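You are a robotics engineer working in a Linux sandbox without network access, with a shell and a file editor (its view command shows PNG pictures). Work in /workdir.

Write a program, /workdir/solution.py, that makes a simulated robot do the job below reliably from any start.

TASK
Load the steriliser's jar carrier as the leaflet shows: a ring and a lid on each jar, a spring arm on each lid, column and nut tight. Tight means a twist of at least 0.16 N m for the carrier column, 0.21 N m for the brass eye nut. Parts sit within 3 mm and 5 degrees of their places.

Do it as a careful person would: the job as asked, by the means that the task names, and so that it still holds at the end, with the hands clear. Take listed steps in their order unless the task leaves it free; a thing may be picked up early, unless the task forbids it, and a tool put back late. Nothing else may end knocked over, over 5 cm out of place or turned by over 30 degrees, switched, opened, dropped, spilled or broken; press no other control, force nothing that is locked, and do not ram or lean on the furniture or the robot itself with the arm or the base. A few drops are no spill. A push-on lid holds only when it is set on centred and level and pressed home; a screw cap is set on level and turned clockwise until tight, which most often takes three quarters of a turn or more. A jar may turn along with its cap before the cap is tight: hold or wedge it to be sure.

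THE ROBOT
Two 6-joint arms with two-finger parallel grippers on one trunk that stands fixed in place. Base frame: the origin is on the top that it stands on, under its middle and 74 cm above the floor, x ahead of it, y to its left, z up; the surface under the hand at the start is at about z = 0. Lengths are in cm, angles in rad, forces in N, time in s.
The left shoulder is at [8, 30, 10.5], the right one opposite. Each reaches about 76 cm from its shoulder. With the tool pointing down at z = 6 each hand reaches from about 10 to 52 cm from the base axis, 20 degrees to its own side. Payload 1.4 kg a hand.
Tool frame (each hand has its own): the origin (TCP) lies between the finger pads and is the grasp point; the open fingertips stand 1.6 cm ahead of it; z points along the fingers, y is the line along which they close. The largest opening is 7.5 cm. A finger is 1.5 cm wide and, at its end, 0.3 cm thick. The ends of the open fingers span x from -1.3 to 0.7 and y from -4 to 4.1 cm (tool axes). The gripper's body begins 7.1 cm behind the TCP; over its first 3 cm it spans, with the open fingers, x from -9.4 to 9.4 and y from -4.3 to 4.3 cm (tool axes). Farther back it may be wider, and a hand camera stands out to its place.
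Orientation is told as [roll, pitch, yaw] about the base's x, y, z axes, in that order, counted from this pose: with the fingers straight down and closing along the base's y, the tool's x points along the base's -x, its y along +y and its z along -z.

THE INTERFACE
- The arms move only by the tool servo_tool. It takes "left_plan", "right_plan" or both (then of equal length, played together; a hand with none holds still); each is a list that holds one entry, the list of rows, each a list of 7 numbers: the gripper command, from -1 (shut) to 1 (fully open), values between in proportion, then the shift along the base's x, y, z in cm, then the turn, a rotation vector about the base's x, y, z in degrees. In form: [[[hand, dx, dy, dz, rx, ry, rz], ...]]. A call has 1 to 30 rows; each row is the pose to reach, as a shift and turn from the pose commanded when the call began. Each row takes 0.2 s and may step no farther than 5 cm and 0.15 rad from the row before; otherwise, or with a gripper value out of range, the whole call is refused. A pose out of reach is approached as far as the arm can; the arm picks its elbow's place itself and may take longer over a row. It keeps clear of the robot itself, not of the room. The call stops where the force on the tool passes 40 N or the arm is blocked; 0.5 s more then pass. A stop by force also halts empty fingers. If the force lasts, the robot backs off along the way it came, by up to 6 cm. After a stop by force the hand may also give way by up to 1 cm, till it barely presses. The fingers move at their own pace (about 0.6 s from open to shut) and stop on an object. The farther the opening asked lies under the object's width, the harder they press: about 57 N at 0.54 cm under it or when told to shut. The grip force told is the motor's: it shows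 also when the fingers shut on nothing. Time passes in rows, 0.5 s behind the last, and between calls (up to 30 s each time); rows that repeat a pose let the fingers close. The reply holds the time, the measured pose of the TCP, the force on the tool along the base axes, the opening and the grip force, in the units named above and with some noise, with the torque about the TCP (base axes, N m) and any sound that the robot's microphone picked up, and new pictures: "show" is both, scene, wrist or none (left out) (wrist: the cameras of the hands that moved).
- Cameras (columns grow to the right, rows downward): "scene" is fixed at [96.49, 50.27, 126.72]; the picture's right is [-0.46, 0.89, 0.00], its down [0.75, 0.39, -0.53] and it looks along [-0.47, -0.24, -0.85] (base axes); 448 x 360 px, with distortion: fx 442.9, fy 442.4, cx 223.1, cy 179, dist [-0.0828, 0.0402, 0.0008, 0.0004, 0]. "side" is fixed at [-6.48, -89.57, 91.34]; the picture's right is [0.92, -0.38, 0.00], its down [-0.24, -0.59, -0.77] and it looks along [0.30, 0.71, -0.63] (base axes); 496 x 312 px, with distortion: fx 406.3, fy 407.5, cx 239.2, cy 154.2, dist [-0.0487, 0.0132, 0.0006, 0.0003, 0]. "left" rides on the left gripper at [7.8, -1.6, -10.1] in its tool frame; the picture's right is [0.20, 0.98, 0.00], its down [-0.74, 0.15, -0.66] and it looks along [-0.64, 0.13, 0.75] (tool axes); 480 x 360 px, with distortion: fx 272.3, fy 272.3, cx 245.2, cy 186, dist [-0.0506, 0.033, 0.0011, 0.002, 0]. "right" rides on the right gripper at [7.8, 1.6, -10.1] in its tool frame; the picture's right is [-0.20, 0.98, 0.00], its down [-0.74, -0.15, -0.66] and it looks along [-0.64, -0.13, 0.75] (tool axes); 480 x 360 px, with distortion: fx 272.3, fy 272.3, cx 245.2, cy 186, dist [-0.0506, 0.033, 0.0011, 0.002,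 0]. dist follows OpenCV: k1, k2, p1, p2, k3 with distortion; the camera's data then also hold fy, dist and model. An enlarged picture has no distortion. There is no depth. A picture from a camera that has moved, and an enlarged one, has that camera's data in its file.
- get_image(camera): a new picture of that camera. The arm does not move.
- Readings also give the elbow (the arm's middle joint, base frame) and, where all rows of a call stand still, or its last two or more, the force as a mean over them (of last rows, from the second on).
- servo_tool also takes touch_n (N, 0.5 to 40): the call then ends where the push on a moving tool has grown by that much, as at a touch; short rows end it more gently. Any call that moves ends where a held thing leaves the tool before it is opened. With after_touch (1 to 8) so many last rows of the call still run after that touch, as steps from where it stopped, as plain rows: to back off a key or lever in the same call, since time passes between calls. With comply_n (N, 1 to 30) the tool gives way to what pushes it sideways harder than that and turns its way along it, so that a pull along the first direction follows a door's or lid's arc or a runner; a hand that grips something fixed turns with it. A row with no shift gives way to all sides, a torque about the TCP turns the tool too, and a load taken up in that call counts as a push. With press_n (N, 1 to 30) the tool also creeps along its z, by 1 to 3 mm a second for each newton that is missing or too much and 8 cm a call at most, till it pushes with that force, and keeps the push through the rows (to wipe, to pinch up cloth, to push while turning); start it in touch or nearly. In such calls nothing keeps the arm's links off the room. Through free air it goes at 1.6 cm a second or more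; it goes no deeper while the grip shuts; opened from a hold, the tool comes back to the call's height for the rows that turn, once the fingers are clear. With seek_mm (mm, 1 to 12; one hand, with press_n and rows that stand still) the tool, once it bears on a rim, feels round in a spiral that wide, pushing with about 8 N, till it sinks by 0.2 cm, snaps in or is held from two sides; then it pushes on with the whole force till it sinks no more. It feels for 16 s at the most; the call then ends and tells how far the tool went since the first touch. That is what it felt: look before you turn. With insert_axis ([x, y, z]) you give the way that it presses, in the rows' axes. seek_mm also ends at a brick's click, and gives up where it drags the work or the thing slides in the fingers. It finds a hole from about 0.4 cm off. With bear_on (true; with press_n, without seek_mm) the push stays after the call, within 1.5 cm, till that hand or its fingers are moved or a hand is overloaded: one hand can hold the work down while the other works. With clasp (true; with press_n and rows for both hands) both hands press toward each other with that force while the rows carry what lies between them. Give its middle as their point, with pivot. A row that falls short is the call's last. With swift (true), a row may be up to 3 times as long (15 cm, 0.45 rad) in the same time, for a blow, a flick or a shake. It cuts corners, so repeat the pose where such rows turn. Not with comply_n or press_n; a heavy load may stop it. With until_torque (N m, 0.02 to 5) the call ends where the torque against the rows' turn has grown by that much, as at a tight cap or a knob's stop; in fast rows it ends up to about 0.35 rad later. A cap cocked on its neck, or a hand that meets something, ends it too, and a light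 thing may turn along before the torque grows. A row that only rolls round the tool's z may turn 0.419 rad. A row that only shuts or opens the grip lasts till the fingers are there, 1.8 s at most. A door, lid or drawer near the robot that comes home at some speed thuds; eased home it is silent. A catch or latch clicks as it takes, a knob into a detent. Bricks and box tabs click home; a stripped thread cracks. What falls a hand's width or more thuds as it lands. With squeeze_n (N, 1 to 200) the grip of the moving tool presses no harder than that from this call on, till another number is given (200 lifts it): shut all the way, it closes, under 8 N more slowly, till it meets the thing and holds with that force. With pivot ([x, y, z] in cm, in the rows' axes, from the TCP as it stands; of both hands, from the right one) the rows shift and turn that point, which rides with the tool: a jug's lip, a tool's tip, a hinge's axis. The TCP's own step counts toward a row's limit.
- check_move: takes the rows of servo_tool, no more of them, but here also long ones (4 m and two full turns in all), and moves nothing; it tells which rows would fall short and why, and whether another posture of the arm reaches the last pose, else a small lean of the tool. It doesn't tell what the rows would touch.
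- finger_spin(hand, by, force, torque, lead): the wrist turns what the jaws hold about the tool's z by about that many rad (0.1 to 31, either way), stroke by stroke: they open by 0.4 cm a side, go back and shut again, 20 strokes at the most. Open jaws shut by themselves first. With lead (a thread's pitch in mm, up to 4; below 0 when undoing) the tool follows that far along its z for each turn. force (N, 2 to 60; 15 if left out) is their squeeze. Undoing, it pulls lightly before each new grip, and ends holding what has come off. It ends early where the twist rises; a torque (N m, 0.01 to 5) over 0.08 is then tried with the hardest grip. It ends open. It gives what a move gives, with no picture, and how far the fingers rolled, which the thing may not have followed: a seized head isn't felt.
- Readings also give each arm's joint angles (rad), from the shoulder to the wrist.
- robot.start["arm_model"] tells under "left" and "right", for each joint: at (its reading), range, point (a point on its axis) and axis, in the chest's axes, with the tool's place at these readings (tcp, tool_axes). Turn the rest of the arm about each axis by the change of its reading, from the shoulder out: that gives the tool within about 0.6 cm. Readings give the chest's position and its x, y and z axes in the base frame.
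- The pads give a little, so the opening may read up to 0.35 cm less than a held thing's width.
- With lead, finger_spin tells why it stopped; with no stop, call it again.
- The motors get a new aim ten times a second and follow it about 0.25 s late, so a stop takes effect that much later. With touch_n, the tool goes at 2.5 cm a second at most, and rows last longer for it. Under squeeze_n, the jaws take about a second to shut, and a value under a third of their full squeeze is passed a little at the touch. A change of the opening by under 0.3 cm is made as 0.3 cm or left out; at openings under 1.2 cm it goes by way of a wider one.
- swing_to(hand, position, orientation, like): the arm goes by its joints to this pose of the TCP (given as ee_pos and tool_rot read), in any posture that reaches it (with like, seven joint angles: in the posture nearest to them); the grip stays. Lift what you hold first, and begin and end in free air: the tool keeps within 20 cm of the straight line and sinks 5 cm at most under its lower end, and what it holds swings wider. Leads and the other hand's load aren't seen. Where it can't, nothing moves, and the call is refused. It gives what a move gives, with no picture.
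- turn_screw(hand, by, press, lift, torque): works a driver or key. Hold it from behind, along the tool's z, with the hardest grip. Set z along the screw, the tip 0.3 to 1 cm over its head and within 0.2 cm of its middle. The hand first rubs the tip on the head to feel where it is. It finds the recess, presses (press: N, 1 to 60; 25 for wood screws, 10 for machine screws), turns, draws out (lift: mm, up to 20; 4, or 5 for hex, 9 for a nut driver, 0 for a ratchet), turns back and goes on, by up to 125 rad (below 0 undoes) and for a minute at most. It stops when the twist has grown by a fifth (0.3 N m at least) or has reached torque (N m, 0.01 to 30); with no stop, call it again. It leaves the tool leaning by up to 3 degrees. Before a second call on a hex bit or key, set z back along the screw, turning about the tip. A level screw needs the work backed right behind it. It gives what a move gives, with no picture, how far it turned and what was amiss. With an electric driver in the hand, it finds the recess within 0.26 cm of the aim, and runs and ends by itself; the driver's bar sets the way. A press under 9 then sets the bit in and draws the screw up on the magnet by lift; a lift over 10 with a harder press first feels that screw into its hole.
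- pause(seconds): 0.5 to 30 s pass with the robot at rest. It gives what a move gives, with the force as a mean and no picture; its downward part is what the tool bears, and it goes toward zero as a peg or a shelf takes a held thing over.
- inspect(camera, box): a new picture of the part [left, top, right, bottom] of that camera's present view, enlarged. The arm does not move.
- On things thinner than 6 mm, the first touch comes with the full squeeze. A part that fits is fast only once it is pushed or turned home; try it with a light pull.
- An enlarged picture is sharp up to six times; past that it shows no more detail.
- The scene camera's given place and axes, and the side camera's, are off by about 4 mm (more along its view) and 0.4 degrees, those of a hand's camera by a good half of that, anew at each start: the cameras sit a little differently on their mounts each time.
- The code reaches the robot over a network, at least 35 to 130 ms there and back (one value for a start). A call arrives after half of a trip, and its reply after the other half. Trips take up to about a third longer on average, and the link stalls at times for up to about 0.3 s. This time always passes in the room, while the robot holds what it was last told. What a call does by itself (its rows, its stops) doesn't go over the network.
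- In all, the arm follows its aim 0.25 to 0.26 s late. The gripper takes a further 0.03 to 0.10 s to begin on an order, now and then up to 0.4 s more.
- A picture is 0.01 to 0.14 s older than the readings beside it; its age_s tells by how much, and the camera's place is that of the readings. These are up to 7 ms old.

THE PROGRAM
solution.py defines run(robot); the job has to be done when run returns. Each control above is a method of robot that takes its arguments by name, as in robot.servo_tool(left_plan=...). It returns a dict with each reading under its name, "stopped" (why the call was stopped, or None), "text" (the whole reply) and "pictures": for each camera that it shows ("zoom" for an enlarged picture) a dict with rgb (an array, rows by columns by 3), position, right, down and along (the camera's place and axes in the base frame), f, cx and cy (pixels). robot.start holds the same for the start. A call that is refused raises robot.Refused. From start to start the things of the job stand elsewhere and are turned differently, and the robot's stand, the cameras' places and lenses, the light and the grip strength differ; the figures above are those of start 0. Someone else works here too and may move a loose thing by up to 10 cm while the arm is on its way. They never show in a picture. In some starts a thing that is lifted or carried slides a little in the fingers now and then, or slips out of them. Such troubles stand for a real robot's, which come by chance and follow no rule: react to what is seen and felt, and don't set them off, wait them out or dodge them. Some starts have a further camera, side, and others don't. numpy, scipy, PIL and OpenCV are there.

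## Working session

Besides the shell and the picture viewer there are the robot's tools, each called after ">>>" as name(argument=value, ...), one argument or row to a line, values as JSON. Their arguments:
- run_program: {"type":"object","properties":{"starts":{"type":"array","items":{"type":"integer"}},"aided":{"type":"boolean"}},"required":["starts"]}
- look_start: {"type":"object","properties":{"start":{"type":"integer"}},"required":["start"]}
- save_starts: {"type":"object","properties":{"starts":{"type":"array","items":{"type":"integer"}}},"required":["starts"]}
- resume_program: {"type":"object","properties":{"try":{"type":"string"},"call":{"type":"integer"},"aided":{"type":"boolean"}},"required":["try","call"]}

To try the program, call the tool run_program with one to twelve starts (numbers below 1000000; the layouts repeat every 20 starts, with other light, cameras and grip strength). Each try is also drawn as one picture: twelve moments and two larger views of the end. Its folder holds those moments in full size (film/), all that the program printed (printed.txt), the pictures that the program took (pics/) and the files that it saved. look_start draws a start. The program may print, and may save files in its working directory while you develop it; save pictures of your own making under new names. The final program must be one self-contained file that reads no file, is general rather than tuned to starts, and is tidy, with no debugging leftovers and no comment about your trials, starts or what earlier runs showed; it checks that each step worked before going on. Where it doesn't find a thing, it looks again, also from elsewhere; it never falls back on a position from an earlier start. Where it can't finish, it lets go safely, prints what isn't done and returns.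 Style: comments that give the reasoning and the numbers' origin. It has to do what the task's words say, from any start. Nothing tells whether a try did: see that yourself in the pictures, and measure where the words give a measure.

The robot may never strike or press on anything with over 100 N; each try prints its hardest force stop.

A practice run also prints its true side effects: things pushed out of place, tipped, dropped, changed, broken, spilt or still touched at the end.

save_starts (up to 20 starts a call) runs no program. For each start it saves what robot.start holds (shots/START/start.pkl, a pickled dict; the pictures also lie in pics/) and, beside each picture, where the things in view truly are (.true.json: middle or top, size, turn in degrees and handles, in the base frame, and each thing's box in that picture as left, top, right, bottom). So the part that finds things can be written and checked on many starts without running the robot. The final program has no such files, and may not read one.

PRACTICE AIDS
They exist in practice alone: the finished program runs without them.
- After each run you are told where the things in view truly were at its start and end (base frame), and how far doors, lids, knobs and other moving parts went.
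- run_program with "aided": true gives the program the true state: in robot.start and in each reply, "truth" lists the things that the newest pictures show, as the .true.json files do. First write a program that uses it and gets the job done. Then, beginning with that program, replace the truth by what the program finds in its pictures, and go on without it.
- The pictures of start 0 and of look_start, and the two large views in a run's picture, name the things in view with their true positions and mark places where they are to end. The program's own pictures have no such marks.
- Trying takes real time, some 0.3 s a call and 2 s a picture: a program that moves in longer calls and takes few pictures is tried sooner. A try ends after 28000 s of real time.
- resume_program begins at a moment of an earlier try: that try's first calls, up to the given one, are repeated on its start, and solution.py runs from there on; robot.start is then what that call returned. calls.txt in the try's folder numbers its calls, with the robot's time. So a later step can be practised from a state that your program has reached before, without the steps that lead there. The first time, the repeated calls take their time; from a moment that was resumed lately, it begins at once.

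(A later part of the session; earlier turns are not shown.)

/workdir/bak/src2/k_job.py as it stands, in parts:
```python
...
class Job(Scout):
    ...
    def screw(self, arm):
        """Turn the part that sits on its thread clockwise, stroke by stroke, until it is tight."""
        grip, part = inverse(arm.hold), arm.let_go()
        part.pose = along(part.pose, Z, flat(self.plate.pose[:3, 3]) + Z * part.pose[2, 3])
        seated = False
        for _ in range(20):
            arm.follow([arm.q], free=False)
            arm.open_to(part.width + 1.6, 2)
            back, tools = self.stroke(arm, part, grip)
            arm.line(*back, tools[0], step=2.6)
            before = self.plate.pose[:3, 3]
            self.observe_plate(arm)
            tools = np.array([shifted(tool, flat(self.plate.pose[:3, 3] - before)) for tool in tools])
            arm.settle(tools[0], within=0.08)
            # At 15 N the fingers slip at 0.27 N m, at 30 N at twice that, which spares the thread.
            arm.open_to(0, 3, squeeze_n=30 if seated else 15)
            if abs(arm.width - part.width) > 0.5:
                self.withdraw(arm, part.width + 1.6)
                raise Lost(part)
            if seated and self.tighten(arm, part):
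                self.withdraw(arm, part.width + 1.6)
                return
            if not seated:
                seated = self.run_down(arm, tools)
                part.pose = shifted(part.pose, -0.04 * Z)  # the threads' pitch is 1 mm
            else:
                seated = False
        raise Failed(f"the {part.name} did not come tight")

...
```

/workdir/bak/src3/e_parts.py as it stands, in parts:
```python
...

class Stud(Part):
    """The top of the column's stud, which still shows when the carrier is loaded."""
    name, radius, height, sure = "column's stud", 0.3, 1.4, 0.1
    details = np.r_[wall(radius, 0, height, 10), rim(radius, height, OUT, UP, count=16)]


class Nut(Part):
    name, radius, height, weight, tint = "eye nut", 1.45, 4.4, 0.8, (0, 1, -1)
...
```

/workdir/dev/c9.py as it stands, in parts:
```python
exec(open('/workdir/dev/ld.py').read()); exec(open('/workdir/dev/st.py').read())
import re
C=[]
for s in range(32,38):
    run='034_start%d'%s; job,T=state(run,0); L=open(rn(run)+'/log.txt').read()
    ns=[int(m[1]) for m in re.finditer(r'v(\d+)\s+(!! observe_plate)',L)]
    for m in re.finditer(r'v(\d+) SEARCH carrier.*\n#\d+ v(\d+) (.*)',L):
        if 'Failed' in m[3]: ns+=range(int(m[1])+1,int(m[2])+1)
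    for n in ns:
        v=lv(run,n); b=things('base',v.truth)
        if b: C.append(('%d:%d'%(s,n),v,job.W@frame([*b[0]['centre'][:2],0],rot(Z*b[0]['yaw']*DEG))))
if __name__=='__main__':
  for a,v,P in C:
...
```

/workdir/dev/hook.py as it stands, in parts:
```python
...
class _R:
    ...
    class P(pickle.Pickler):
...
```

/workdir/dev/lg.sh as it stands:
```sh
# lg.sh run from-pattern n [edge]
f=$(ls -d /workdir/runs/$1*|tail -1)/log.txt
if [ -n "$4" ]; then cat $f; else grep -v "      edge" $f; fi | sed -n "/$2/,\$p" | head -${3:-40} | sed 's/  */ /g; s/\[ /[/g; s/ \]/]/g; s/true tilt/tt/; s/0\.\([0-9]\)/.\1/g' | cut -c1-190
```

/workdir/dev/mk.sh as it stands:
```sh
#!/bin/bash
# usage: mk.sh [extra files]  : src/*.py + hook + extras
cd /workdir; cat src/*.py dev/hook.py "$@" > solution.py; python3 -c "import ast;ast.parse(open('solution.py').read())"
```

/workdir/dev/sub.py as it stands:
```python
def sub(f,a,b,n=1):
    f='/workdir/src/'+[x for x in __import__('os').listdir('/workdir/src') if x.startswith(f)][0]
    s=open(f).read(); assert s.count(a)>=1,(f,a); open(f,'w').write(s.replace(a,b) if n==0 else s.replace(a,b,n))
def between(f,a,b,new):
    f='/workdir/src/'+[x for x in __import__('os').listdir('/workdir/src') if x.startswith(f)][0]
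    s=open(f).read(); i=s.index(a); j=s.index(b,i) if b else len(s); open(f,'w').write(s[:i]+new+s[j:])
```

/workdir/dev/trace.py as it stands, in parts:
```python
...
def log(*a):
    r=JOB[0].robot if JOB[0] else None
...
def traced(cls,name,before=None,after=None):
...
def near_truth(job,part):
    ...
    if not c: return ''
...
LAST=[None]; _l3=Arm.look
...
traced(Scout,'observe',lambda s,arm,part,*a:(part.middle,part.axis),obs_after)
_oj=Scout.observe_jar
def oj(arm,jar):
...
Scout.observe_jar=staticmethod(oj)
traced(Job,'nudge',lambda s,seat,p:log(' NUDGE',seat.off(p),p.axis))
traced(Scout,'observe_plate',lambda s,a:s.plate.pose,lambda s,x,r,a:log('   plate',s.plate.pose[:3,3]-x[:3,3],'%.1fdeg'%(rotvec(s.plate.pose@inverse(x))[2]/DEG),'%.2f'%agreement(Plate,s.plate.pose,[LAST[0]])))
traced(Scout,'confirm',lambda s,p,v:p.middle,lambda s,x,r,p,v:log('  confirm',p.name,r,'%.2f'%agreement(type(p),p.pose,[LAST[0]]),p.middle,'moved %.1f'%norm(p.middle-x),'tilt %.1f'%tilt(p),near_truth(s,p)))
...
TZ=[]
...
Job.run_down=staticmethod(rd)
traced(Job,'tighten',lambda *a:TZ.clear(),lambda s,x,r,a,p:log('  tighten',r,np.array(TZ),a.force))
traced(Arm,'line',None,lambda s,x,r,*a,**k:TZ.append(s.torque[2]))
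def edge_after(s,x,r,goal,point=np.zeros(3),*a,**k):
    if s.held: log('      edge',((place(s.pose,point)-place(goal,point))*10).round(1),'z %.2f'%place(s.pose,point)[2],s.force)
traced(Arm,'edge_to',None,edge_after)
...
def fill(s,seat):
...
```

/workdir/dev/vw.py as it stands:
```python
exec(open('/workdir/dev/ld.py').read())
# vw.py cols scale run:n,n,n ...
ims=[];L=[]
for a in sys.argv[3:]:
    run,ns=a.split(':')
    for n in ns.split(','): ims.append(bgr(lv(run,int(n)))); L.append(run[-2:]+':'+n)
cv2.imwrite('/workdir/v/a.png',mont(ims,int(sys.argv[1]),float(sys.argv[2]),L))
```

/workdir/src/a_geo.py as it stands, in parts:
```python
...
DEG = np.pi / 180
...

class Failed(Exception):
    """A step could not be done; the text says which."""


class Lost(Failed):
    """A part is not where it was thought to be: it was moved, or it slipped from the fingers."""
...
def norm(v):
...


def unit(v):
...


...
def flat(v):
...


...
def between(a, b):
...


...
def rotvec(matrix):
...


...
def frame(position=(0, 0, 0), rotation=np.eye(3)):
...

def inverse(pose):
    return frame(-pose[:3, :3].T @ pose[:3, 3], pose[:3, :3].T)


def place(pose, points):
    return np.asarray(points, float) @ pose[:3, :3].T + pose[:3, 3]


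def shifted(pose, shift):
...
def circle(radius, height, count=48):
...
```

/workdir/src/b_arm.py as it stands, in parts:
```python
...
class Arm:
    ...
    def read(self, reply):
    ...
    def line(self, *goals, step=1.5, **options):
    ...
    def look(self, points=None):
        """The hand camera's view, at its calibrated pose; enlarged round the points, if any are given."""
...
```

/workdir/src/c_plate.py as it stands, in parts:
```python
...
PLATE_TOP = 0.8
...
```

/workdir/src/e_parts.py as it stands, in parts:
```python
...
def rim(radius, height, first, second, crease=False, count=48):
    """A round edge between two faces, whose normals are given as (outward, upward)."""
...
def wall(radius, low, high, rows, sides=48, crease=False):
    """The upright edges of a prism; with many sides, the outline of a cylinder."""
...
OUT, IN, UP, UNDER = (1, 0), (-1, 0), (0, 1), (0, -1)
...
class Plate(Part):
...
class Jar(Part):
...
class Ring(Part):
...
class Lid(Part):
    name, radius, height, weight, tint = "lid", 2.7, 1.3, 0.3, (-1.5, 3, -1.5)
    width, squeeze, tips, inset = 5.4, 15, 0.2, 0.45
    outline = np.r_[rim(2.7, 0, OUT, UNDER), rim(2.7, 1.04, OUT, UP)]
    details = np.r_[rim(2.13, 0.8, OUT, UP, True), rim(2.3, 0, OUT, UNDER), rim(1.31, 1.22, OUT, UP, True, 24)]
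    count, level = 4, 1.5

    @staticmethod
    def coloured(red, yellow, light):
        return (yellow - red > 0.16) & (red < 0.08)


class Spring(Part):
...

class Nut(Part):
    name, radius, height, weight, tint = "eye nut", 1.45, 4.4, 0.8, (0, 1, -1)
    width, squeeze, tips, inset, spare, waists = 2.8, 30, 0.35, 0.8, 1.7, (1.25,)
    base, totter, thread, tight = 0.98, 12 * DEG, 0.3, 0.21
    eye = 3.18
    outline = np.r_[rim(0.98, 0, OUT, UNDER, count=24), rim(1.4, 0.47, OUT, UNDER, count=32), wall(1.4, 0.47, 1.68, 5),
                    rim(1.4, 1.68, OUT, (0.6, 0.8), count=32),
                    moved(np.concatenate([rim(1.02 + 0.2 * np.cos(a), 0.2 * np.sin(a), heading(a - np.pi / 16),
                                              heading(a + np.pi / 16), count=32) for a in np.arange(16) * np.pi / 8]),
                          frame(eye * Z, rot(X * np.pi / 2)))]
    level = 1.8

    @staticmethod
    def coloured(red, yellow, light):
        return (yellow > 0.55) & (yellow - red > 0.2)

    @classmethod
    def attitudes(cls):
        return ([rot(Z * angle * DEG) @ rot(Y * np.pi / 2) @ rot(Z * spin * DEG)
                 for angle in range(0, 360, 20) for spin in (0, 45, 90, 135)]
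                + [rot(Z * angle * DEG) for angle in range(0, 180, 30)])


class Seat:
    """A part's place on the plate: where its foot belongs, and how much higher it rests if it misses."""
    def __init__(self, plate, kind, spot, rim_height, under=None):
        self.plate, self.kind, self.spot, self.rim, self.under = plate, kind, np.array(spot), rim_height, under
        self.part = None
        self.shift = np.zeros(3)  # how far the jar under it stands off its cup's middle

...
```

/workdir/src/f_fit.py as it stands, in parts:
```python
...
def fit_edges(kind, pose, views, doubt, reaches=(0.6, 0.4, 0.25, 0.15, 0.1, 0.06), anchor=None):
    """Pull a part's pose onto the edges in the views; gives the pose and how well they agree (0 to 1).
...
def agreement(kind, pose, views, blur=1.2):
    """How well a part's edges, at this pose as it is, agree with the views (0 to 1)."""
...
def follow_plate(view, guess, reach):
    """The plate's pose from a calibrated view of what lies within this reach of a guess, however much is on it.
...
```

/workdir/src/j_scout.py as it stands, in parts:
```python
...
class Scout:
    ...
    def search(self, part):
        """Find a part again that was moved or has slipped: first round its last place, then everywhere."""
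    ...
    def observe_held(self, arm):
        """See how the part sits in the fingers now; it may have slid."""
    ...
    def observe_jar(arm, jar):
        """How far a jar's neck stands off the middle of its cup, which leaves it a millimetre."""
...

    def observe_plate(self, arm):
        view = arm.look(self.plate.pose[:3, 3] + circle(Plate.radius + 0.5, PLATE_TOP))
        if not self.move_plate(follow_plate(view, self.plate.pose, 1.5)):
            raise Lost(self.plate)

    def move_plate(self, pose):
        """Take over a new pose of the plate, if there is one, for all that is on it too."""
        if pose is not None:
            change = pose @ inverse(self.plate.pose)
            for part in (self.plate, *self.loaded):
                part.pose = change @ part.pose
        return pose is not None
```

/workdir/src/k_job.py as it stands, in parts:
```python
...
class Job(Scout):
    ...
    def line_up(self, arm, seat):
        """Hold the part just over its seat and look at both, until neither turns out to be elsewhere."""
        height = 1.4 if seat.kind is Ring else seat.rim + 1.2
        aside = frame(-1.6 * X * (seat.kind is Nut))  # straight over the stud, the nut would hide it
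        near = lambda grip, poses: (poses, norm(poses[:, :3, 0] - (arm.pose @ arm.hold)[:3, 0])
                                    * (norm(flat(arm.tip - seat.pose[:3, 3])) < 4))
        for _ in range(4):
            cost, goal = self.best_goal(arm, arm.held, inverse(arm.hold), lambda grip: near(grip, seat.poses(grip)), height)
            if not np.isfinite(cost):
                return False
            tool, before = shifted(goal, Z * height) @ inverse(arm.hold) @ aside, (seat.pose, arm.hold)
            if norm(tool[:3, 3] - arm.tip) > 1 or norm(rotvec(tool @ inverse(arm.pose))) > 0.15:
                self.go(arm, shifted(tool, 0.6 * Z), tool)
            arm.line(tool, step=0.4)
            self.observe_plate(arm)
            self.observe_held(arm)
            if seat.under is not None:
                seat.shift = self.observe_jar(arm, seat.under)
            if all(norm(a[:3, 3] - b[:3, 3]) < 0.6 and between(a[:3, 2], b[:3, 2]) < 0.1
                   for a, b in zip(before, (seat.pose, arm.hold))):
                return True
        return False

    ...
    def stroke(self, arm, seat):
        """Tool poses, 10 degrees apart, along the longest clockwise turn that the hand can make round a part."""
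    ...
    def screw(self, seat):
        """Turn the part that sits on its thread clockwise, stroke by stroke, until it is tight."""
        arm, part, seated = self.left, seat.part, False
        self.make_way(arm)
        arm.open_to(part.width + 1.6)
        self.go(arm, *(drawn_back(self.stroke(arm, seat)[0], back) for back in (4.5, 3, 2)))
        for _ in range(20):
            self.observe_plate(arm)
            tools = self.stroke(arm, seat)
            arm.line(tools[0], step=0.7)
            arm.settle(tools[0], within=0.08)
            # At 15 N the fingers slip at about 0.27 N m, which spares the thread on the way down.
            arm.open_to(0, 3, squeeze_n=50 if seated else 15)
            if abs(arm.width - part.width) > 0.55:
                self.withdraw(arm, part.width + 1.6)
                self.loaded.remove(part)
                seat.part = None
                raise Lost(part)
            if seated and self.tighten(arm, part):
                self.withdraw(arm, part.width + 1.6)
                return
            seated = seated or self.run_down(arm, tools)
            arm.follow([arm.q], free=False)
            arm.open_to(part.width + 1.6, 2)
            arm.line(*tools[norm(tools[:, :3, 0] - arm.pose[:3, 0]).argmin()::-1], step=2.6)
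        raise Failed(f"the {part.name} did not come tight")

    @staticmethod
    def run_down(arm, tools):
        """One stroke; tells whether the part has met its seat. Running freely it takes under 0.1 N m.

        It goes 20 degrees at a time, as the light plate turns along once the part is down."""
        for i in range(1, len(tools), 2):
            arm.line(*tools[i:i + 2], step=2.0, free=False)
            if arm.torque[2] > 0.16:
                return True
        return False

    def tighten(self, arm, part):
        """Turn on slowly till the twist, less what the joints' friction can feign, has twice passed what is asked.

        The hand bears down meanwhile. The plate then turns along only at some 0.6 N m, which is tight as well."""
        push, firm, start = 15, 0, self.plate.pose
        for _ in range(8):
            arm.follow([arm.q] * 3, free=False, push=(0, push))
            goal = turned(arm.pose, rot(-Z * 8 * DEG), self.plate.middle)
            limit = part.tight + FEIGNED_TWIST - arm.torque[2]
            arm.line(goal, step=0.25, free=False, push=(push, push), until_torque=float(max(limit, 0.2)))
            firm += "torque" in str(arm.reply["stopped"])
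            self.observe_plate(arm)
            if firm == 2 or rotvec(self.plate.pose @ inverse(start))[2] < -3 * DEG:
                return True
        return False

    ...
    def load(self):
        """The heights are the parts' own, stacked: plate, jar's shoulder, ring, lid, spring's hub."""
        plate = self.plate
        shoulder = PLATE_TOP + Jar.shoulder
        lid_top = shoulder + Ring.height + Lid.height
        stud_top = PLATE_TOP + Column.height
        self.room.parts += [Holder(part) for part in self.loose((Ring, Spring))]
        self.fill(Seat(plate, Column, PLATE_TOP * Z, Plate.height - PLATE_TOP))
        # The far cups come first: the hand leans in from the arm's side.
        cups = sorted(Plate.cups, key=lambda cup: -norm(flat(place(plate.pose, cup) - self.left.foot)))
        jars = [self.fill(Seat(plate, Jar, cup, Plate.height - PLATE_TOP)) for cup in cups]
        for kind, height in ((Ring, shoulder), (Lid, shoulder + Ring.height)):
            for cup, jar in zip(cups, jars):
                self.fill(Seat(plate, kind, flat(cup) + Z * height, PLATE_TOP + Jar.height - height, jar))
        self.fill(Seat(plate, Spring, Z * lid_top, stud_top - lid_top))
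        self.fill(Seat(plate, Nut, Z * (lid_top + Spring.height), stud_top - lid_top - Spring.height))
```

```bash
cd /workdir; sed -n 459,469p runs/034_start32/calls.txt | tr '\n' ';'; echo; sed -n 492,501p runs/034_start32/calls.txt| tr '\n' ';'; echo; sed -n 651,661p runs/034_start36/calls.txt| tr '\n' ';'; echo; sed -n 684,691p runs/034_start36/calls.txt| tr '\n' ';'; echo;  sed -n 487,497p runs/034_start33/calls.txt| tr '\n' ';'; echo; sed -n 495,505p runs/034_start36/calls.txt| tr '\n' ';'; echo; sed -n 518,528p runs/034_start37/calls.txt| tr '\n' ';'; python3 dev/vw.py 3 1.0 034_start32:115,121 034_start36:174,180 034_start33:129,135
```

```text
459 853.3 s servo_tool;460 853.3 s inspect;461 855.4 s servo_tool;462 857.0 s servo_tool;463 858.3 s servo_tool;464 859.7 s servo_tool;465 861.6 s servo_tool;466 863.0 s servo_tool;467 864.4 s servo_tool;468 866.9 s servo_tool;469 871.4 s servo_tool;
492 928.9 s servo_tool;493 929.0 s inspect;494 930.9 s servo_tool;495 932.2 s servo_tool;496 933.8 s servo_tool;497 935.1 s servo_tool;498 937.1 s servo_tool;499 939.0 s servo_tool;500 939.1 s inspect;501 944.2 s servo_tool;
651 1272.6 s servo_tool;652 1272.7 s inspect;653 1274.8 s servo_tool;654 1276.4 s servo_tool;655 1278.0 s servo_tool;656 1279.6 s servo_tool;657 1285.2 s servo_tool;658 1286.6 s servo_tool;659 1288.2 s servo_tool;660 1290.8 s servo_tool;661 1295.7 s servo_tool;
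684 1352.7 s servo_tool;685 1352.8 s inspect;686 1354.8 s servo_tool;687 1356.2 s servo_tool;688 1358.8 s servo_tool;689 1360.8 s servo_tool;690 1360.9 s inspect;691 1365.2 s servo_tool;
487 945.7 s servo_tool;488 945.8 s inspect;489 947.8 s servo_tool;490 949.4 s servo_tool;491 951.1 s servo_tool;492 952.5 s servo_tool;493 954.6 s servo_tool;494 956.1 s servo_tool;495 957.6 s servo_tool;496 960.3 s servo_tool;497 965.3 s servo_tool;
495 948.2 s servo_tool;496 948.3 s inspect;497 950.6 s servo_tool;498 952.4 s servo_tool;499 954.0 s servo_tool;500 955.5 s servo_tool;501 957.5 s servo_tool;502 958.9 s servo_tool;503 960.2 s servo_tool;504 962.9 s servo_tool;505 967.7 s servo_tool;
518 1012.3 s servo_tool;519 1012.4 s inspect;520 1014.5 s servo_tool;521 1016.1 s servo_tool;522 1017.6 s servo_tool;523 1019.0 s servo_tool;524 1021.0 s servo_tool;525 1022.4 s servo_tool;526 1023.9 s servo_tool;527 1026.5 s servo_tool;528 1031.4 s servo_tool;
```

View /workdir/v/a.png

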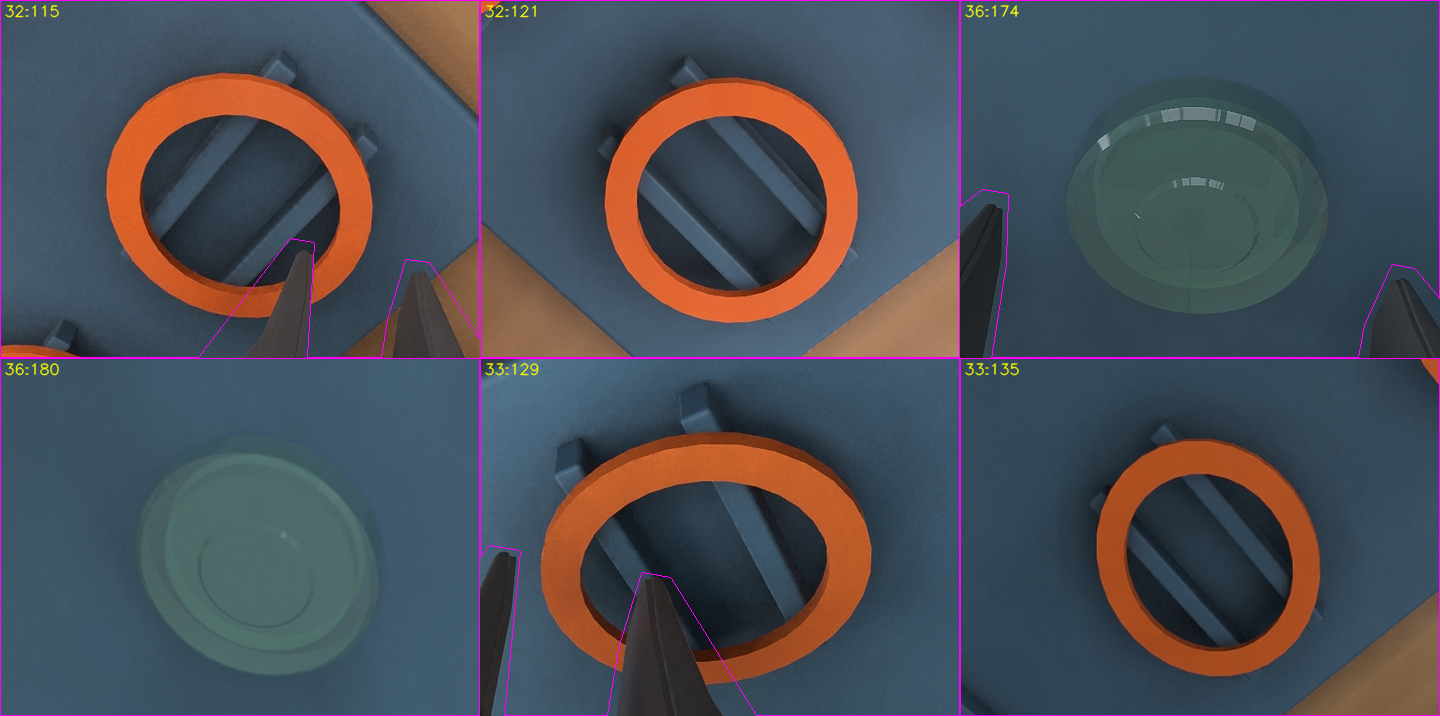

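```bash
cd /workdir; for s in 34 32 37; do bash dev/lg.sh 034_start$s "FILL 1" 200 | sed -n '/stroke.*True/,/FILL 2/p' | cut -c1-150; done
```

```text
#322 v84 stroke 18 True [.02 .08 .09 .22] [(-98.0, 1.0), (3.0, 1.4), (13.0, 6.1), (-5.0, 1.4)]
#326 v85 plate [-.07 .1 -.02] -3.3deg .68
#332 v86 plate [-.01 .21 -.06] .2deg .67
#335 v87 plate [.02 -.07 0.] -.4deg .67
#338 v88 plate [.03 -.02 -.03] -.4deg .67
#340 v88 [servo_tool stopped: stopped in row 11 (left hand): the torque grew by the amount asked; the commanded pose is now the measured one]
#341 v89 plate [.16 .06 .07] -1.5deg .68
#344 v90 plate [.39 .19 -.07] -3.3deg .67
#344 v90 tighten True [-.25 .18 .45 .07 .61] [-.3 .5 13.6]
#347 v90 FILL 2 jar t=703.4
#293 v76 stroke 18 True [.02 0. .22] [(-88.0, 1.0), (-5.0, 1.5), (-61.0, 6.1), (-46.0, 2.2)]
#297 v77 plate [-.03 -.03 .04] -.0deg .63
#303 v78 plate [-.02 .17 -.24] -.2deg .67
#305 v78 [servo_tool stopped: stopped in row 4 (left hand): the torque grew by the amount asked; the commanded pose is now the measured one]
#306 v79 plate [-0. -.18 .15] .1deg .69
#309 v80 plate [-0. .14 -.15] -.1deg .67
#311 v80 [servo_tool stopped: stopped in row 4 (left hand): the torque grew by the amount asked; the commanded pose is now the measured one]
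#312 v81 plate [-.02 -.15 .18] -.0deg .67
#312 v81 tighten True [.29 .13 .39 .04] [-1. .7 1.3]
#315 v81 FILL 2 jar t=621.6
#286 v76 stroke 18 True [0. .19] [(-17.0, 1.0), (-45.0, 2.5), (-141.0, 6.1), (94.0, 1.4)]
#290 v77 plate [.03 -0. .01] .1deg .71
#295 v78 plate [-.05 .09 -.14] -.3deg .68
#298 v79 plate [0. -.01 -.03] .0deg .67
#300 v79 [servo_tool stopped: stopped in row 4 (left hand): the torque grew by the amount asked; the commanded pose is now the measured one]
#301 v80 plate [.03 -.13 .13] .0deg .67
#303 v80 [servo_tool stopped: stopped in row 5 (left hand): the torque grew by the amount asked; the commanded pose is now the measured one]
#304 v81 plate [-0. -.01 .01] -.0deg .67
#304 v81 tighten True [.26 .27 .13 .03] [1.4 -.5 2.1]
#307 v81 FILL 2 jar t=641.2
```

```bash
cd /workdir; python3 - <<'EOF'
import sys; sys.path.insert(0,'dev')
from sub import *
between('a_','def inverse(pose)','def place','')
sub('a_','''

class Failed''','''inverse = np.linalg.inv


class Failed''')
sub('e_','class Nut(Part)','''class Stud(Part):
    """The top of the column's stud, which still shows when the carrier is loaded."""
    name, radius, height = "column's stud", 0.3, 1.4
    details = np.r_[wall(radius, 0, height, 10), rim(radius, height, OUT, UP, True, 16)]


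class Nut(Part)''')
sub('e_','width, squeeze, tips, inset = 5.4, 15, 0.2, 0.45','width, squeeze, tips, inset = 5.4, 15, 0.1, 0.45')
sub('e_','# how far the jar under it stands off its cup\'s middle','# how far the part under it is from where the plate puts it')
between('j_','    @staticmethod\n    def observe_jar','    def move_plate','''    def observe_plate(self, arm):
        """Follow the plate's pose; tells whether enough of it shows."""
        view = arm.look(self.plate.pose[:3, 3] + circle(Plate.radius + 0.5, PLATE_TOP))
        return self.move_plate(follow_plate(view, self.plate.pose, 1.5))

    def observe_seat(self, arm, seat):
        """Find a seat by the plate and by the part under it, which has a millimetre of play.

        Where the jars hide the plate, that part alone has to do."""
        play, part = 0.1 if self.observe_plate(arm) else 0.5, seat.under
        seat.shift, score = np.zeros(3), 0.0
        if part is not None:
            pose, score = fit_edges(type(part), part.pose, [arm.look(part.surround)], [play / 2] * 3 + [0.003] * 3,
                                    (0.1 + play, 0.2, 0.15, 0.1, 0.06))
            if score > part.sure:
                shift = place(pose, part.height * Z) - place(part.pose, part.height * Z)
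                seat.shift = unit(shift) * min(norm(shift), play)
                return
        if play > 0.1:
            raise Lost(self.plate)

''')
sub('j_',"        seat.shift, score = np.zeros(3), 0.0\n","        seat.shift = np.zeros(3)\n")
sub('k_','''            self.observe_plate(arm)
            self.observe_held(arm)
            if seat.under is not None:
                seat.shift = self.observe_jar(arm, seat.under)
''','''            self.observe_seat(arm, seat)
            self.observe_held(arm)
''')
sub('k_','''            self.observe_plate(arm)
            tools = self.stroke(arm, seat)
''','''            before = self.plate.pose
            self.observe_plate(arm)
            seated = seated or self.turned_along(before)
            tools = self.stroke(arm, seat)
''')
sub('k_','''                self.loaded.remove(part)
''','''                self.search(self.plate)
                self.loaded.remove(part)
''')
between('k_','    @staticmethod\n    def run_down','    def tighten','''    def turned_along(self, before):
        return rotvec(self.plate.pose @ inverse(before))[2] < -3 * DEG

    @staticmethod
    def run_down(arm, tools):
        """One stroke; tells whether the part has met its seat. Running freely it takes under 0.1 N m.

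        The light plate tends to turn along from then on, so the hand bears down and goes 20 degrees at a time."""
        push = 4
        for i in range(1, len(tools), 2):
            arm.line(*tools[i:i + 2], step=2.0, free=False, push=(push * (i > 1), push))
            if arm.torque[2] > 0.16:
                return True
        return False

''')
sub('k_','rotvec(self.plate.pose @ inverse(start))[2] < -3 * DEG:','self.turned_along(start):')
between('k_','        jars = [self.fill',None,'''        tops = [self.fill(Seat(plate, Jar, cup, Plate.height - PLATE_TOP)) for cup in cups]
        for kind, height in ((Ring, shoulder), (Lid, shoulder + Ring.height)):
            tops = [self.fill(Seat(plate, kind, flat(cup) + Z * height, PLATE_TOP + Jar.height - height, top))
                    for cup, top in zip(cups, tops)]
        stud = Stud(plate.pose @ frame((stud_top - Stud.height) * Z))
        self.loaded.append(stud)
        for kind, height in ((Spring, lid_top), (Nut, lid_top + Spring.height)):
            self.fill(Seat(plate, kind, Z * height, stud_top - height, stud))
''')
s=open('dev/trace.py').read()
i=s.index('_oj=Scout'); j=s.index("traced(Job,'nudge'")
s=s[:i]+'''traced(Scout,'observe_seat',None,lambda s,x,r,a,seat:seat.under and log('   under',seat.shift,'%.2f'%agreement(type(seat.under),shifted(seat.under.pose,seat.shift),[LAST[0]]),near_truth(s,type(seat.under)(shifted(seat.under.pose,seat.shift))) if type(seat.under) is not Stud else ''))
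GOAL=[None]
def open_after(s,x,r,width,*a,**k):
    if width==0: log('    shut w',s.width,'gf',s.reply[s.side+'_finger_force'],'miss',s.tip-GOAL[0][:3,3] if GOAL[0] is not None else '','F',x,s.force,'dt %.1f'%(s.reply['clock']-T0[0]))
T0=[0]
def open_before(s,*a,**k): T0[0]=s.reply['clock']; return s.force
traced(Arm,'open_to',open_before,open_after)
'''+s[j:]
s=s.replace("    if s.held: log('      edge'","    GOAL[0]=goal; log('      edge'").replace("log('   plate',","log('   plate',r,")
s=s.replace("log('  tighten',r,np.array(TZ),a.force)","log('  tighten',r,np.array(TZ),a.force,[(t['yaw'],t['centre'][2]) for t in TRUTH[0] or [] if re.search('base|column|nut|spring',t['name'])])")
open('dev/trace.py','w').write(s)
EOF
sed -n 10,18p src/a_geo.py; bash dev/mk.sh dev/trace.py; cat > dev/c10.py <<'EOF'
__name__='m'
exec(open('/workdir/dev/c9.py').read())
print([(a,None if (p:=follow_plate(v,P@frame([0.1,0.1,0]),12 if v.focal[0]/norm(v.pose[:3,3]-P[:3,3])<9 else 1.5)) is None else float(norm(p[:3,3]-P[:3,3]).round(2))) for a,v,P in C])
EOF
python3 dev/c10.py
```

```text
X, Y, Z = np.eye(3)
DEG = np.pi / 180
DOWN = np.diag([-1.0, 1.0, -1.0])  # the tool's axes at roll = pitch = yaw = 0
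inverse = np.linalg.inv


class Failed(Exception):
    """A step could not be done; the text says which."""

[('32:146', 0.08), ('33:155', 0.18), ('33:167', None), ('33:168', 0.17), ('33:169', 0.25), ('33:170', 0.34), ('33:171', 0.16), ('33:172', 0.12), ('33:173', 0.32), ('33:174', 0.07), ('33:175', 0.07), ('34:149', 0.05), ('35:205', None), ('35:207', None), ('35:209', None), ('35:211', None), ('35:212', 0.09), ('35:213', 0.27), ('35:214', 0.14), ('35:215', 0.07), ('35:216', 0.06), ('35:217', 0.34), ('35:218', 0.08), ('35:219', 0.07), ('36:192', 0.08), ('37:156', 0.13), ('37:161', None), ('37:162', 0.13), ('37:163', 0.41), ('37:164', 0.06), ('37:165', 0.12), ('37:166', 0.07), ('37:167', 0.08), ('37:168', 0.38), ('37:169', 0.18)]
```

>>> run_program(
  starts=[38,39,40,42,43,44],
  aided=true,
)

```text
start 38: the program ran to its end; ended at 2597 s after 1380 calls; force stops 0; side effects: none; picture: runs/035_start38/film.png
truly, at the start (base frame, cm): round carrier base middle [31.9, 23.4, 1.0], turned -94.0 degrees; small cherry jar middle [27.1, 67.0, 4.3], turned -15.0 degrees; rubber jar ring middle [26.8, 4.0, 1.8], turned -90.0 degrees; glass jar lid middle [35.8, -5.5, 1.5], turned -90.0 degrees; small cherry jar middle [24.2, 56.6, 4.3], turned -157.0 degrees; rubber jar ring middle [26.8, -5.5, 1.8], turned -90.0 degrees; glass jar lid middle [35.8, -15.0, 1.5], turned -90.0 degrees; small cherry jar middle [37.1, 66.8, 4.3], turned -78.0 degrees; rubber jar ring middle [26.8, -15.0, 1.8], turned -90.0 degrees; glass jar lid middle [45.9, 2.1, 1.5], turned -35.0 degrees; small cherry jar middle [51.5, 59.9, 3.9], turned -99.0 degrees; rubber jar ring middle [35.8, 4.0, 1.8], turned -90.0 degrees; glass jar lid middle [45.5, -8.2, 1.5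], turned -156.0 degrees; four-armed lid spring middle [34.2, 42.5, 1.5], turned -16.0 degrees; carrier column middle [15.3, 41.7, 1.4], turned 150.0 degrees; brass eye nut middle [43.8, -20.8, 1.4], turned -154.0 degrees
truly, at the end (base frame, cm): round carrier base middle [32.0, 23.4, 1.0], turned -95.0 degrees; small cherry jar middle [36.8, 27.6, 4.3], turned 159.0 degrees; rubber jar ring middle [36.1, 18.6, 6.9], turned 135.0 degrees; glass jar lid middle [36.0, 18.7, 7.7], turned 104.0 degrees; small cherry jar middle [36.1, 18.6, 4.3], turned 137.0 degrees; rubber jar ring middle [27.0, 19.3, 6.9], turned -118.0 degrees; glass jar lid middle [27.0, 19.4, 7.7], turned -97.0 degrees; small cherry jar middle [27.0, 19.3, 4.3], turned 170.0 degrees; rubber jar ring middle [27.8, 28.2, 6.9], turned 13.0 degrees; glass jar lid middle [36.7, 27.7, 7.7], turned -12.0 degrees; small cherry jar middle [27.8, 28.3, 4.3], turned 150.0 degrees; rubber jar ring middle [36.8, 27.6, 6.9], turned -31.0 degrees; glass jar lid middle [27.7, 28.3, 7.7], turned -132.0 degrees; four-armed lid spring middle [31.9, 23.5, 9.1], turned 130.0 degrees; carrier column middle [32.0, 23.4, 6.1], turned -137.0 degrees; brass eye nut middle [32.0, 23.4, 11.9], turned -94.0 degrees
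the jar is not where it was
the eye nut is not where it was
the eye nut did not come tight
The carrier is loaded.

start 39: the program ran to its end; ended at 1890 s after 1045 calls; force stops 0; side effects: none; picture: runs/035_start39/film.png
truly, at the start (base frame, cm): round carrier base middle [25.5, 24.7, 1.0], turned 165.0 degrees; small cherry jar middle [23.4, 65.4, 4.3], turned 4.0 degrees; rubber jar ring middle [22.8, 3.5, 1.8], turned -94.0 degrees; glass jar lid middle [31.1, -6.6, 1.5], turned -94.0 degrees; small cherry jar middle [14.6, 57.3, 3.9], turned -117.0 degrees; rubber jar ring middle [22.1, -6.0, 1.8], turned -94.0 degrees; glass jar lid middle [33.4, -18.3, 1.5], turned -129.0 degrees; small cherry jar middle [30.6, 64.9, 4.3], turned -91.0 degrees; rubber jar ring middle [21.5, -15.4, 1.8], turned -94.0 degrees; glass jar lid middle [40.1, 5.7, 1.5], turned 171.0 degrees; small cherry jar middle [38.8, 65.9, 4.3], turned -47.0 degrees; rubber jar ring middle [31.8, 2.9, 1.8], turned -94.0 degrees; glass jar lid middle [42.3, -3.2, 1.5], turned 15.0 degrees; four-armed lid spring middle [34.8, 49.3, 2.5], turned -46.0 degrees; carrier column middle [13.4, 47.5, 1.3], turned -168.0 degrees; brass eye nut middle [43.1, -18.4, 2.2], turned 175.0 degrees
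truly, at the end (base frame, cm): round carrier base middle [25.8, 24.8, 1.0], turned 163.0 degrees; small cherry jar middle [28.8, 19.1, 4.3], turned 167.0 degrees; rubber jar ring middle [31.6, 27.6, 6.9], turned 8.0 degrees; glass jar lid middle [28.7, 19.1, 7.7], turned -7.0 degrees; small cherry jar middle [31.5, 27.7, 4.3], turned -91.0 degrees; rubber jar ring middle [22.9, 30.5, 6.9], turned 129.0 degrees; glass jar lid middle [20.0, 21.9, 7.7], turned -84.0 degrees; small cherry jar middle [22.9, 30.5, 4.3], turned 156.0 degrees; rubber jar ring middle [20.2, 21.9, 6.9], turned -65.0 degrees; glass jar lid middle [31.5, 27.7, 7.7], turned -105.0 degrees; small cherry jar middle [20.1, 21.9, 4.3], turned -111.0 degrees; rubber jar ring middle [28.9, 19.1, 6.9], turned 103.0 degrees; glass jar lid middle [22.8, 30.5, 7.7], turned 25.0 degrees; four-armed lid spring middle [25.8, 24.8, 9.1], turned -153.0 degrees; carrier column middle [25.8, 24.8, 6.1], turned -121.0 degrees; brass eye nut middle [25.9, 24.8, 12.0], turned 4.0 degrees
the ring is not where it was
the carrier base is not where it was
the carrier base is not where it was
the carrier base is not where it was
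the carrier base is not where it was
The carrier is loaded.

start 40: the program ran to its end; ended at 1654 s after 858 calls; force stops 0; side effects: none; picture: runs/035_start40/film.png
truly, at the start (base frame, cm): round carrier base middle [27.9, 13.1, 1.0], turned 77.0 degrees; small cherry jar middle [20.1, 56.4, 3.9], turned -41.0 degrees; rubber jar ring middle [26.7, -6.1, 1.8], turned -90.0 degrees; glass jar lid middle [35.7, -15.6, 1.5], turned -90.0 degrees; small cherry jar middle [17.1, 42.7, 3.5], turned 117.0 degrees; rubber jar ring middle [26.7, -15.6, 1.8], turned -90.0 degrees; glass jar lid middle [50.5, -25.0, 1.2], turned -89.0 degrees; small cherry jar middle [35.8, 55.5, 4.3], turned -90.0 degrees; rubber jar ring middle [26.6, -25.1, 1.8], turned -90.0 degrees; glass jar lid middle [46.4, -1.7, 1.5], turned 88.0 degrees; small cherry jar middle [48.8, 56.9, 4.3], turned -153.0 degrees; rubber jar ring middle [35.7, -6.1, 1.8], turned -90.0 degrees; glass jar lid middle [49.6, -11.2, 1.4], turned -107.0 degrees; four-armed lid spring middle [40.3, 40.0, 2.5], turned -45.0 degrees; carrier column middle [17.7, 32.4, 1.4], turned 100.0 degrees; brass eye nut middle [36.6, -21.4, 2.2], turned 161.0 degrees
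truly, at the end (base frame, cm): round carrier base middle [28.0, 13.1, 1.0], turned 77.0 degrees; small cherry jar middle [33.4, 16.4, 4.3], turned 64.0 degrees; rubber jar ring middle [31.4, 7.6, 7.0], turned 129.0 degrees; glass jar lid middle [35.7, -15.6, 1.5], turned -90.0 degrees; small cherry jar middle [31.3, 7.7, 4.3], turned -59.0 degrees; rubber jar ring middle [22.6, 9.6, 7.0], turned 177.0 degrees; glass jar lid middle [50.5, -25.0, 1.2], turned -89.0 degrees; small cherry jar middle [22.5, 9.7, 4.3], turned 126.0 degrees; rubber jar ring middle [28.6, 17.2, 3.3], turned -56.0 degrees; glass jar lid middle [46.5, -1.7, 1.5], turned 88.0 degrees; small cherry jar middle [24.6, 18.6, 4.3], turned 83.0 degrees; rubber jar ring middle [33.5, 16.4, 7.0], turned 33.0 degrees; glass jar lid middle [49.7, -11.2, 1.4], turned -107.0 degrees; four-armed lid spring middle [40.3, 40.0, 2.5], turned -45.0 degrees; carrier column middle [28.0, 13.1, 6.1], turned -180.0 degrees; brass eye nut middle [36.9, -21.5, 2.2], turned 161.0 degrees
the ring is not where it was
the ring is not where it was
the ring is not where it was
the ring is not where it was
no hand can get a ring to its place
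no hand can get a ring to its place
no hand can get a ring to its place
no hand can get a ring to its place
no hand can get a ring to its place
Not done: no hand can get a ring to its place. On the carrier so far: ['column', 'jar', 'jar', 'jar', 'jar', 'ring', 'ring', 'ring']

start 42: the program ran to its end; ended at 1925 s after 1048 calls; force stops 0; side effects: none; picture: runs/035_start42/film.png
truly, at the start (base frame, cm): round carrier base middle [36.0, 18.6, 1.0], turned -170.0 degrees; small cherry jar middle [27.8, 58.0, 4.3], turned -85.0 degrees; rubber jar ring middle [26.8, -1.0, 1.8], turned -90.0 degrees; glass jar lid middle [35.8, -10.5, 1.5], turned -90.0 degrees; small cherry jar middle [25.9, 42.5, 4.3], turned 98.0 degrees; rubber jar ring middle [26.8, -10.5, 1.8], turned -90.0 degrees; glass jar lid middle [36.8, -26.3, 1.2], turned 70.0 degrees; small cherry jar middle [34.9, 59.7, 4.3], turned -85.0 degrees; rubber jar ring middle [26.8, -20.0, 1.8], turned -90.0 degrees; glass jar lid middle [44.8, -1.0, 1.5], turned -90.0 degrees; small cherry jar middle [50.0, 62.5, 4.0], turned 126.0 degrees; rubber jar ring middle [35.8, -1.0, 1.8], turned -90.0 degrees; glass jar lid middle [44.8, -10.5, 1.5], turned -90.0 degrees; four-armed lid spring middle [42.5, 40.3, 1.5], turned 88.0 degrees; carrier column middle [24.4, 38.0, 2.3], turned 86.0 degrees; brass eye nut middle [61.3, -7.9, 1.4], turned -106.0 degrees
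truly, at the end (base frame, cm): round carrier base middle [36.0, 18.6, 1.0], turned -170.0 degrees; small cherry jar middle [27.8, 58.0, 4.3], turned -85.0 degrees; rubber jar ring middle [26.8, -1.0, 1.8], turned -90.0 degrees; glass jar lid middle [35.8, -10.5, 1.5], turned -90.0 degrees; small cherry jar middle [25.9, 42.5, 4.3], turned 98.0 degrees; rubber jar ring middle [26.8, -10.5, 1.8], turned -90.0 degrees; glass jar lid middle [36.8, -26.3, 1.2], turned 70.0 degrees; small cherry jar middle [34.9, 59.7, 4.3], turned -85.0 degrees; rubber jar ring middle [26.8, -20.0, 1.8], turned -90.0 degrees; glass jar lid middle [44.8, -1.0, 1.5], turned -90.0 degrees; small cherry jar middle [50.0, 62.5, 4.0], turned 126.0 degrees; rubber jar ring middle [35.8, -1.0, 1.8], turned -90.0 degrees; glass jar lid middle [44.8, -10.5, 1.5], turned -90.0 degrees; four-armed lid spring middle [42.5, 40.3, 1.5], turned 88.0 degrees; carrier column middle [24.4, 38.0, 2.3], turned 86.0 degrees; brass eye nut middle [61.3, -7.9, 1.4], turned -106.0 degrees
the column is not where it was
the column is not where it was
the column is not where it was
the column is not where it was
the column is not where it was
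the column is not where it was
the column is not where it was
the column is not where it was
the column is not where it was
the column is not where it was
the column is not where it was
the column is not where it was
the column is not where it was
the column is not where it was
the column is not where it was
the column is not where it was
the column is not where it was
the column is not where it was
the column is not where it was
the column is not where it was
the column is not where it was
the column is not where it was
the column is not where it was
the column is not where it was
the column is not where it was
the column is not where it was
the column is not where it was
the column is not where it was
the column is not where it was
Not done: the column could not be put on. On the carrier so far: []

start 43: the program ran to its end; ended at 1125 s after 595 calls; force stops 0; side effects: none; picture: runs/035_start43/film.png
truly, at the start (base frame, cm): round carrier base middle [27.8, 20.0, 1.0], turned -90.0 degrees; small cherry jar middle [3.2, 52.7, 3.5], turned -161.0 degrees; rubber jar ring middle [21.6, -1.5, 1.8], turned -92.0 degrees; glass jar lid middle [34.1, -9.8, 1.5], turned 112.0 degrees; small cherry jar middle [13.7, 52.4, 3.5], turned -3.0 degrees; rubber jar ring middle [21.3, -11.0, 1.8], turned -92.0 degrees; glass jar lid middle [34.3, -23.4, 1.5], turned 46.0 degrees; small cherry jar middle [30.8, 60.5, 4.3], turned -90.0 degrees; rubber jar ring middle [21.1, -20.5, 1.8], turned -92.0 degrees; glass jar lid middle [41.3, 3.4, 1.3], turned 79.0 degrees; small cherry jar middle [42.0, 60.9, 4.3], turned -76.0 degrees; rubber jar ring middle [30.6, -1.7, 1.8], turned -92.0 degrees; glass jar lid middle [42.6, -12.1, 1.5],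 turned 23.0 degrees; four-armed lid spring middle [35.3, 34.6, 1.5], turned 159.0 degrees; carrier column middle [14.0, 41.3, 1.4], turned 154.0 degrees; brass eye nut middle [27.4, -7.5, 2.2], turned -172.0 degrees
truly, at the end (base frame, cm): round carrier base middle [27.8, 20.1, 1.0], turned -90.0 degrees; small cherry jar middle [32.4, 15.5, 4.3], turned 142.0 degrees; rubber jar ring middle [32.4, 15.5, 7.0], turned 28.0 degrees; glass jar lid middle [33.9, -9.8, 1.5], turned 111.0 degrees; small cherry jar middle [32.3, 24.6, 4.3], turned -152.0 degrees; rubber jar ring middle [23.3, 15.6, 7.0], turned 150.0 degrees; glass jar lid middle [34.0, -23.4, 1.5], turned 45.0 degrees; small cherry jar middle [23.2, 15.6, 4.3], turned 120.0 degrees; rubber jar ring middle [30.7, 21.6, 7.8], turned 25.0 degrees; glass jar lid middle [41.3, 3.4, 1.3], turned 79.0 degrees; small cherry jar middle [23.3, 24.5, 4.3], turned 86.0 degrees; rubber jar ring middle [32.4, 24.5, 7.0], turned 134.0 degrees; glass jar lid middle [42.5, -12.1, 1.5], turned 23.0 degrees; four-armed lid spring middle [35.3, 34.6, 1.5], turned 159.0 degrees; carrier column middle [27.8, 20.1, 6.1], turned 106.0 degrees; brass eye nut middle [27.6, -7.4, 2.2], turned -173.0 degrees
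the ring is not where it was
no hand can get a ring to its place
no hand can get a ring to its place
no hand can get a ring to its place
no hand can get a ring to its place
no hand can get a ring to its place
Not done: no hand can get a ring to its place. On the carrier so far: ['column', 'jar', 'jar', 'jar', 'jar', 'ring', 'ring', 'ring']

start 44: the program ran to its end; ended at 2406 s after 1277 calls; force stops 0; side effects: none; picture: runs/035_start44/film.png
truly, at the start (base frame, cm): round carrier base middle [30.9, 32.6, 1.0], turned -7.0 degrees; small cherry jar middle [9.9, 64.4, 3.5], turned -107.0 degrees; rubber jar ring middle [20.9, 8.9, 1.8], turned -85.0 degrees; glass jar lid middle [30.8, -1.4, 1.5], turned 27.0 degrees; small cherry jar middle [22.6, 60.8, 4.3], turned 77.0 degrees; rubber jar ring middle [21.8, -0.6, 1.8], turned -85.0 degrees; glass jar lid middle [31.1, -11.2, 1.5], turned -112.0 degrees; small cherry jar middle [32.7, 68.3, 4.3], turned 5.0 degrees; rubber jar ring middle [22.6, -10.0, 1.8], turned -85.0 degrees; glass jar lid middle [40.4, 12.6, 1.5], turned 81.0 degrees; small cherry jar middle [44.1, 70.5, 4.3], turned 18.0 degrees; rubber jar ring middle [29.9, 9.7, 1.8], turned -85.0 degrees; glass jar lid middle [44.0, 0.5, 1.5], turned 29.0 degrees; four-armed lid spring middle [36.7, 51.1, 1.5], turned -16.0 degrees; carrier column middle [14.6, 56.9, 1.5], turned -139.0 degrees; brass eye nut middle [40.6, -13.0, 2.2], turned 52.0 degrees
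truly, at the end (base frame, cm): round carrier base middle [31.1, 32.5, 1.0], turned -7.0 degrees; small cherry jar middle [36.2, 36.4, 4.3], turned -10.0 degrees; rubber jar ring middle [36.2, 36.4, 6.9], turned 62.0 degrees; glass jar lid middle [34.9, 27.4, 7.7], turned 93.0 degrees; small cherry jar middle [34.9, 27.5, 4.3], turned 180.0 degrees; rubber jar ring middle [27.2, 37.6, 6.9], turned 18.0 degrees; glass jar lid middle [27.1, 37.5, 7.7], turned -151.0 degrees; small cherry jar middle [27.2, 37.6, 4.3], turned -81.0 degrees; rubber jar ring middle [26.1, 28.7, 6.9], turned -54.0 degrees; glass jar lid middle [36.1, 36.3, 7.7], turned 74.0 degrees; small cherry jar middle [26.0, 28.6, 4.3], turned 12.0 degrees; rubber jar ring middle [34.9, 27.4, 6.9], turned -156.0 degrees; glass jar lid middle [26.0, 28.6, 7.7], turned 36.0 degrees; four-armed lid spring middle [31.0, 32.4, 9.1], turned -53.0 degrees; carrier column middle [31.1, 32.5, 6.1], turned 55.0 degrees; brass eye nut middle [31.1, 32.5, 12.0], turned 146.0 degrees
the ring is not where it was
the lid is not where it was
the carrier base is not where it was
the carrier base is not where it was
the carrier base is not where it was
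the carrier base is not where it was
The carrier is loaded.
```

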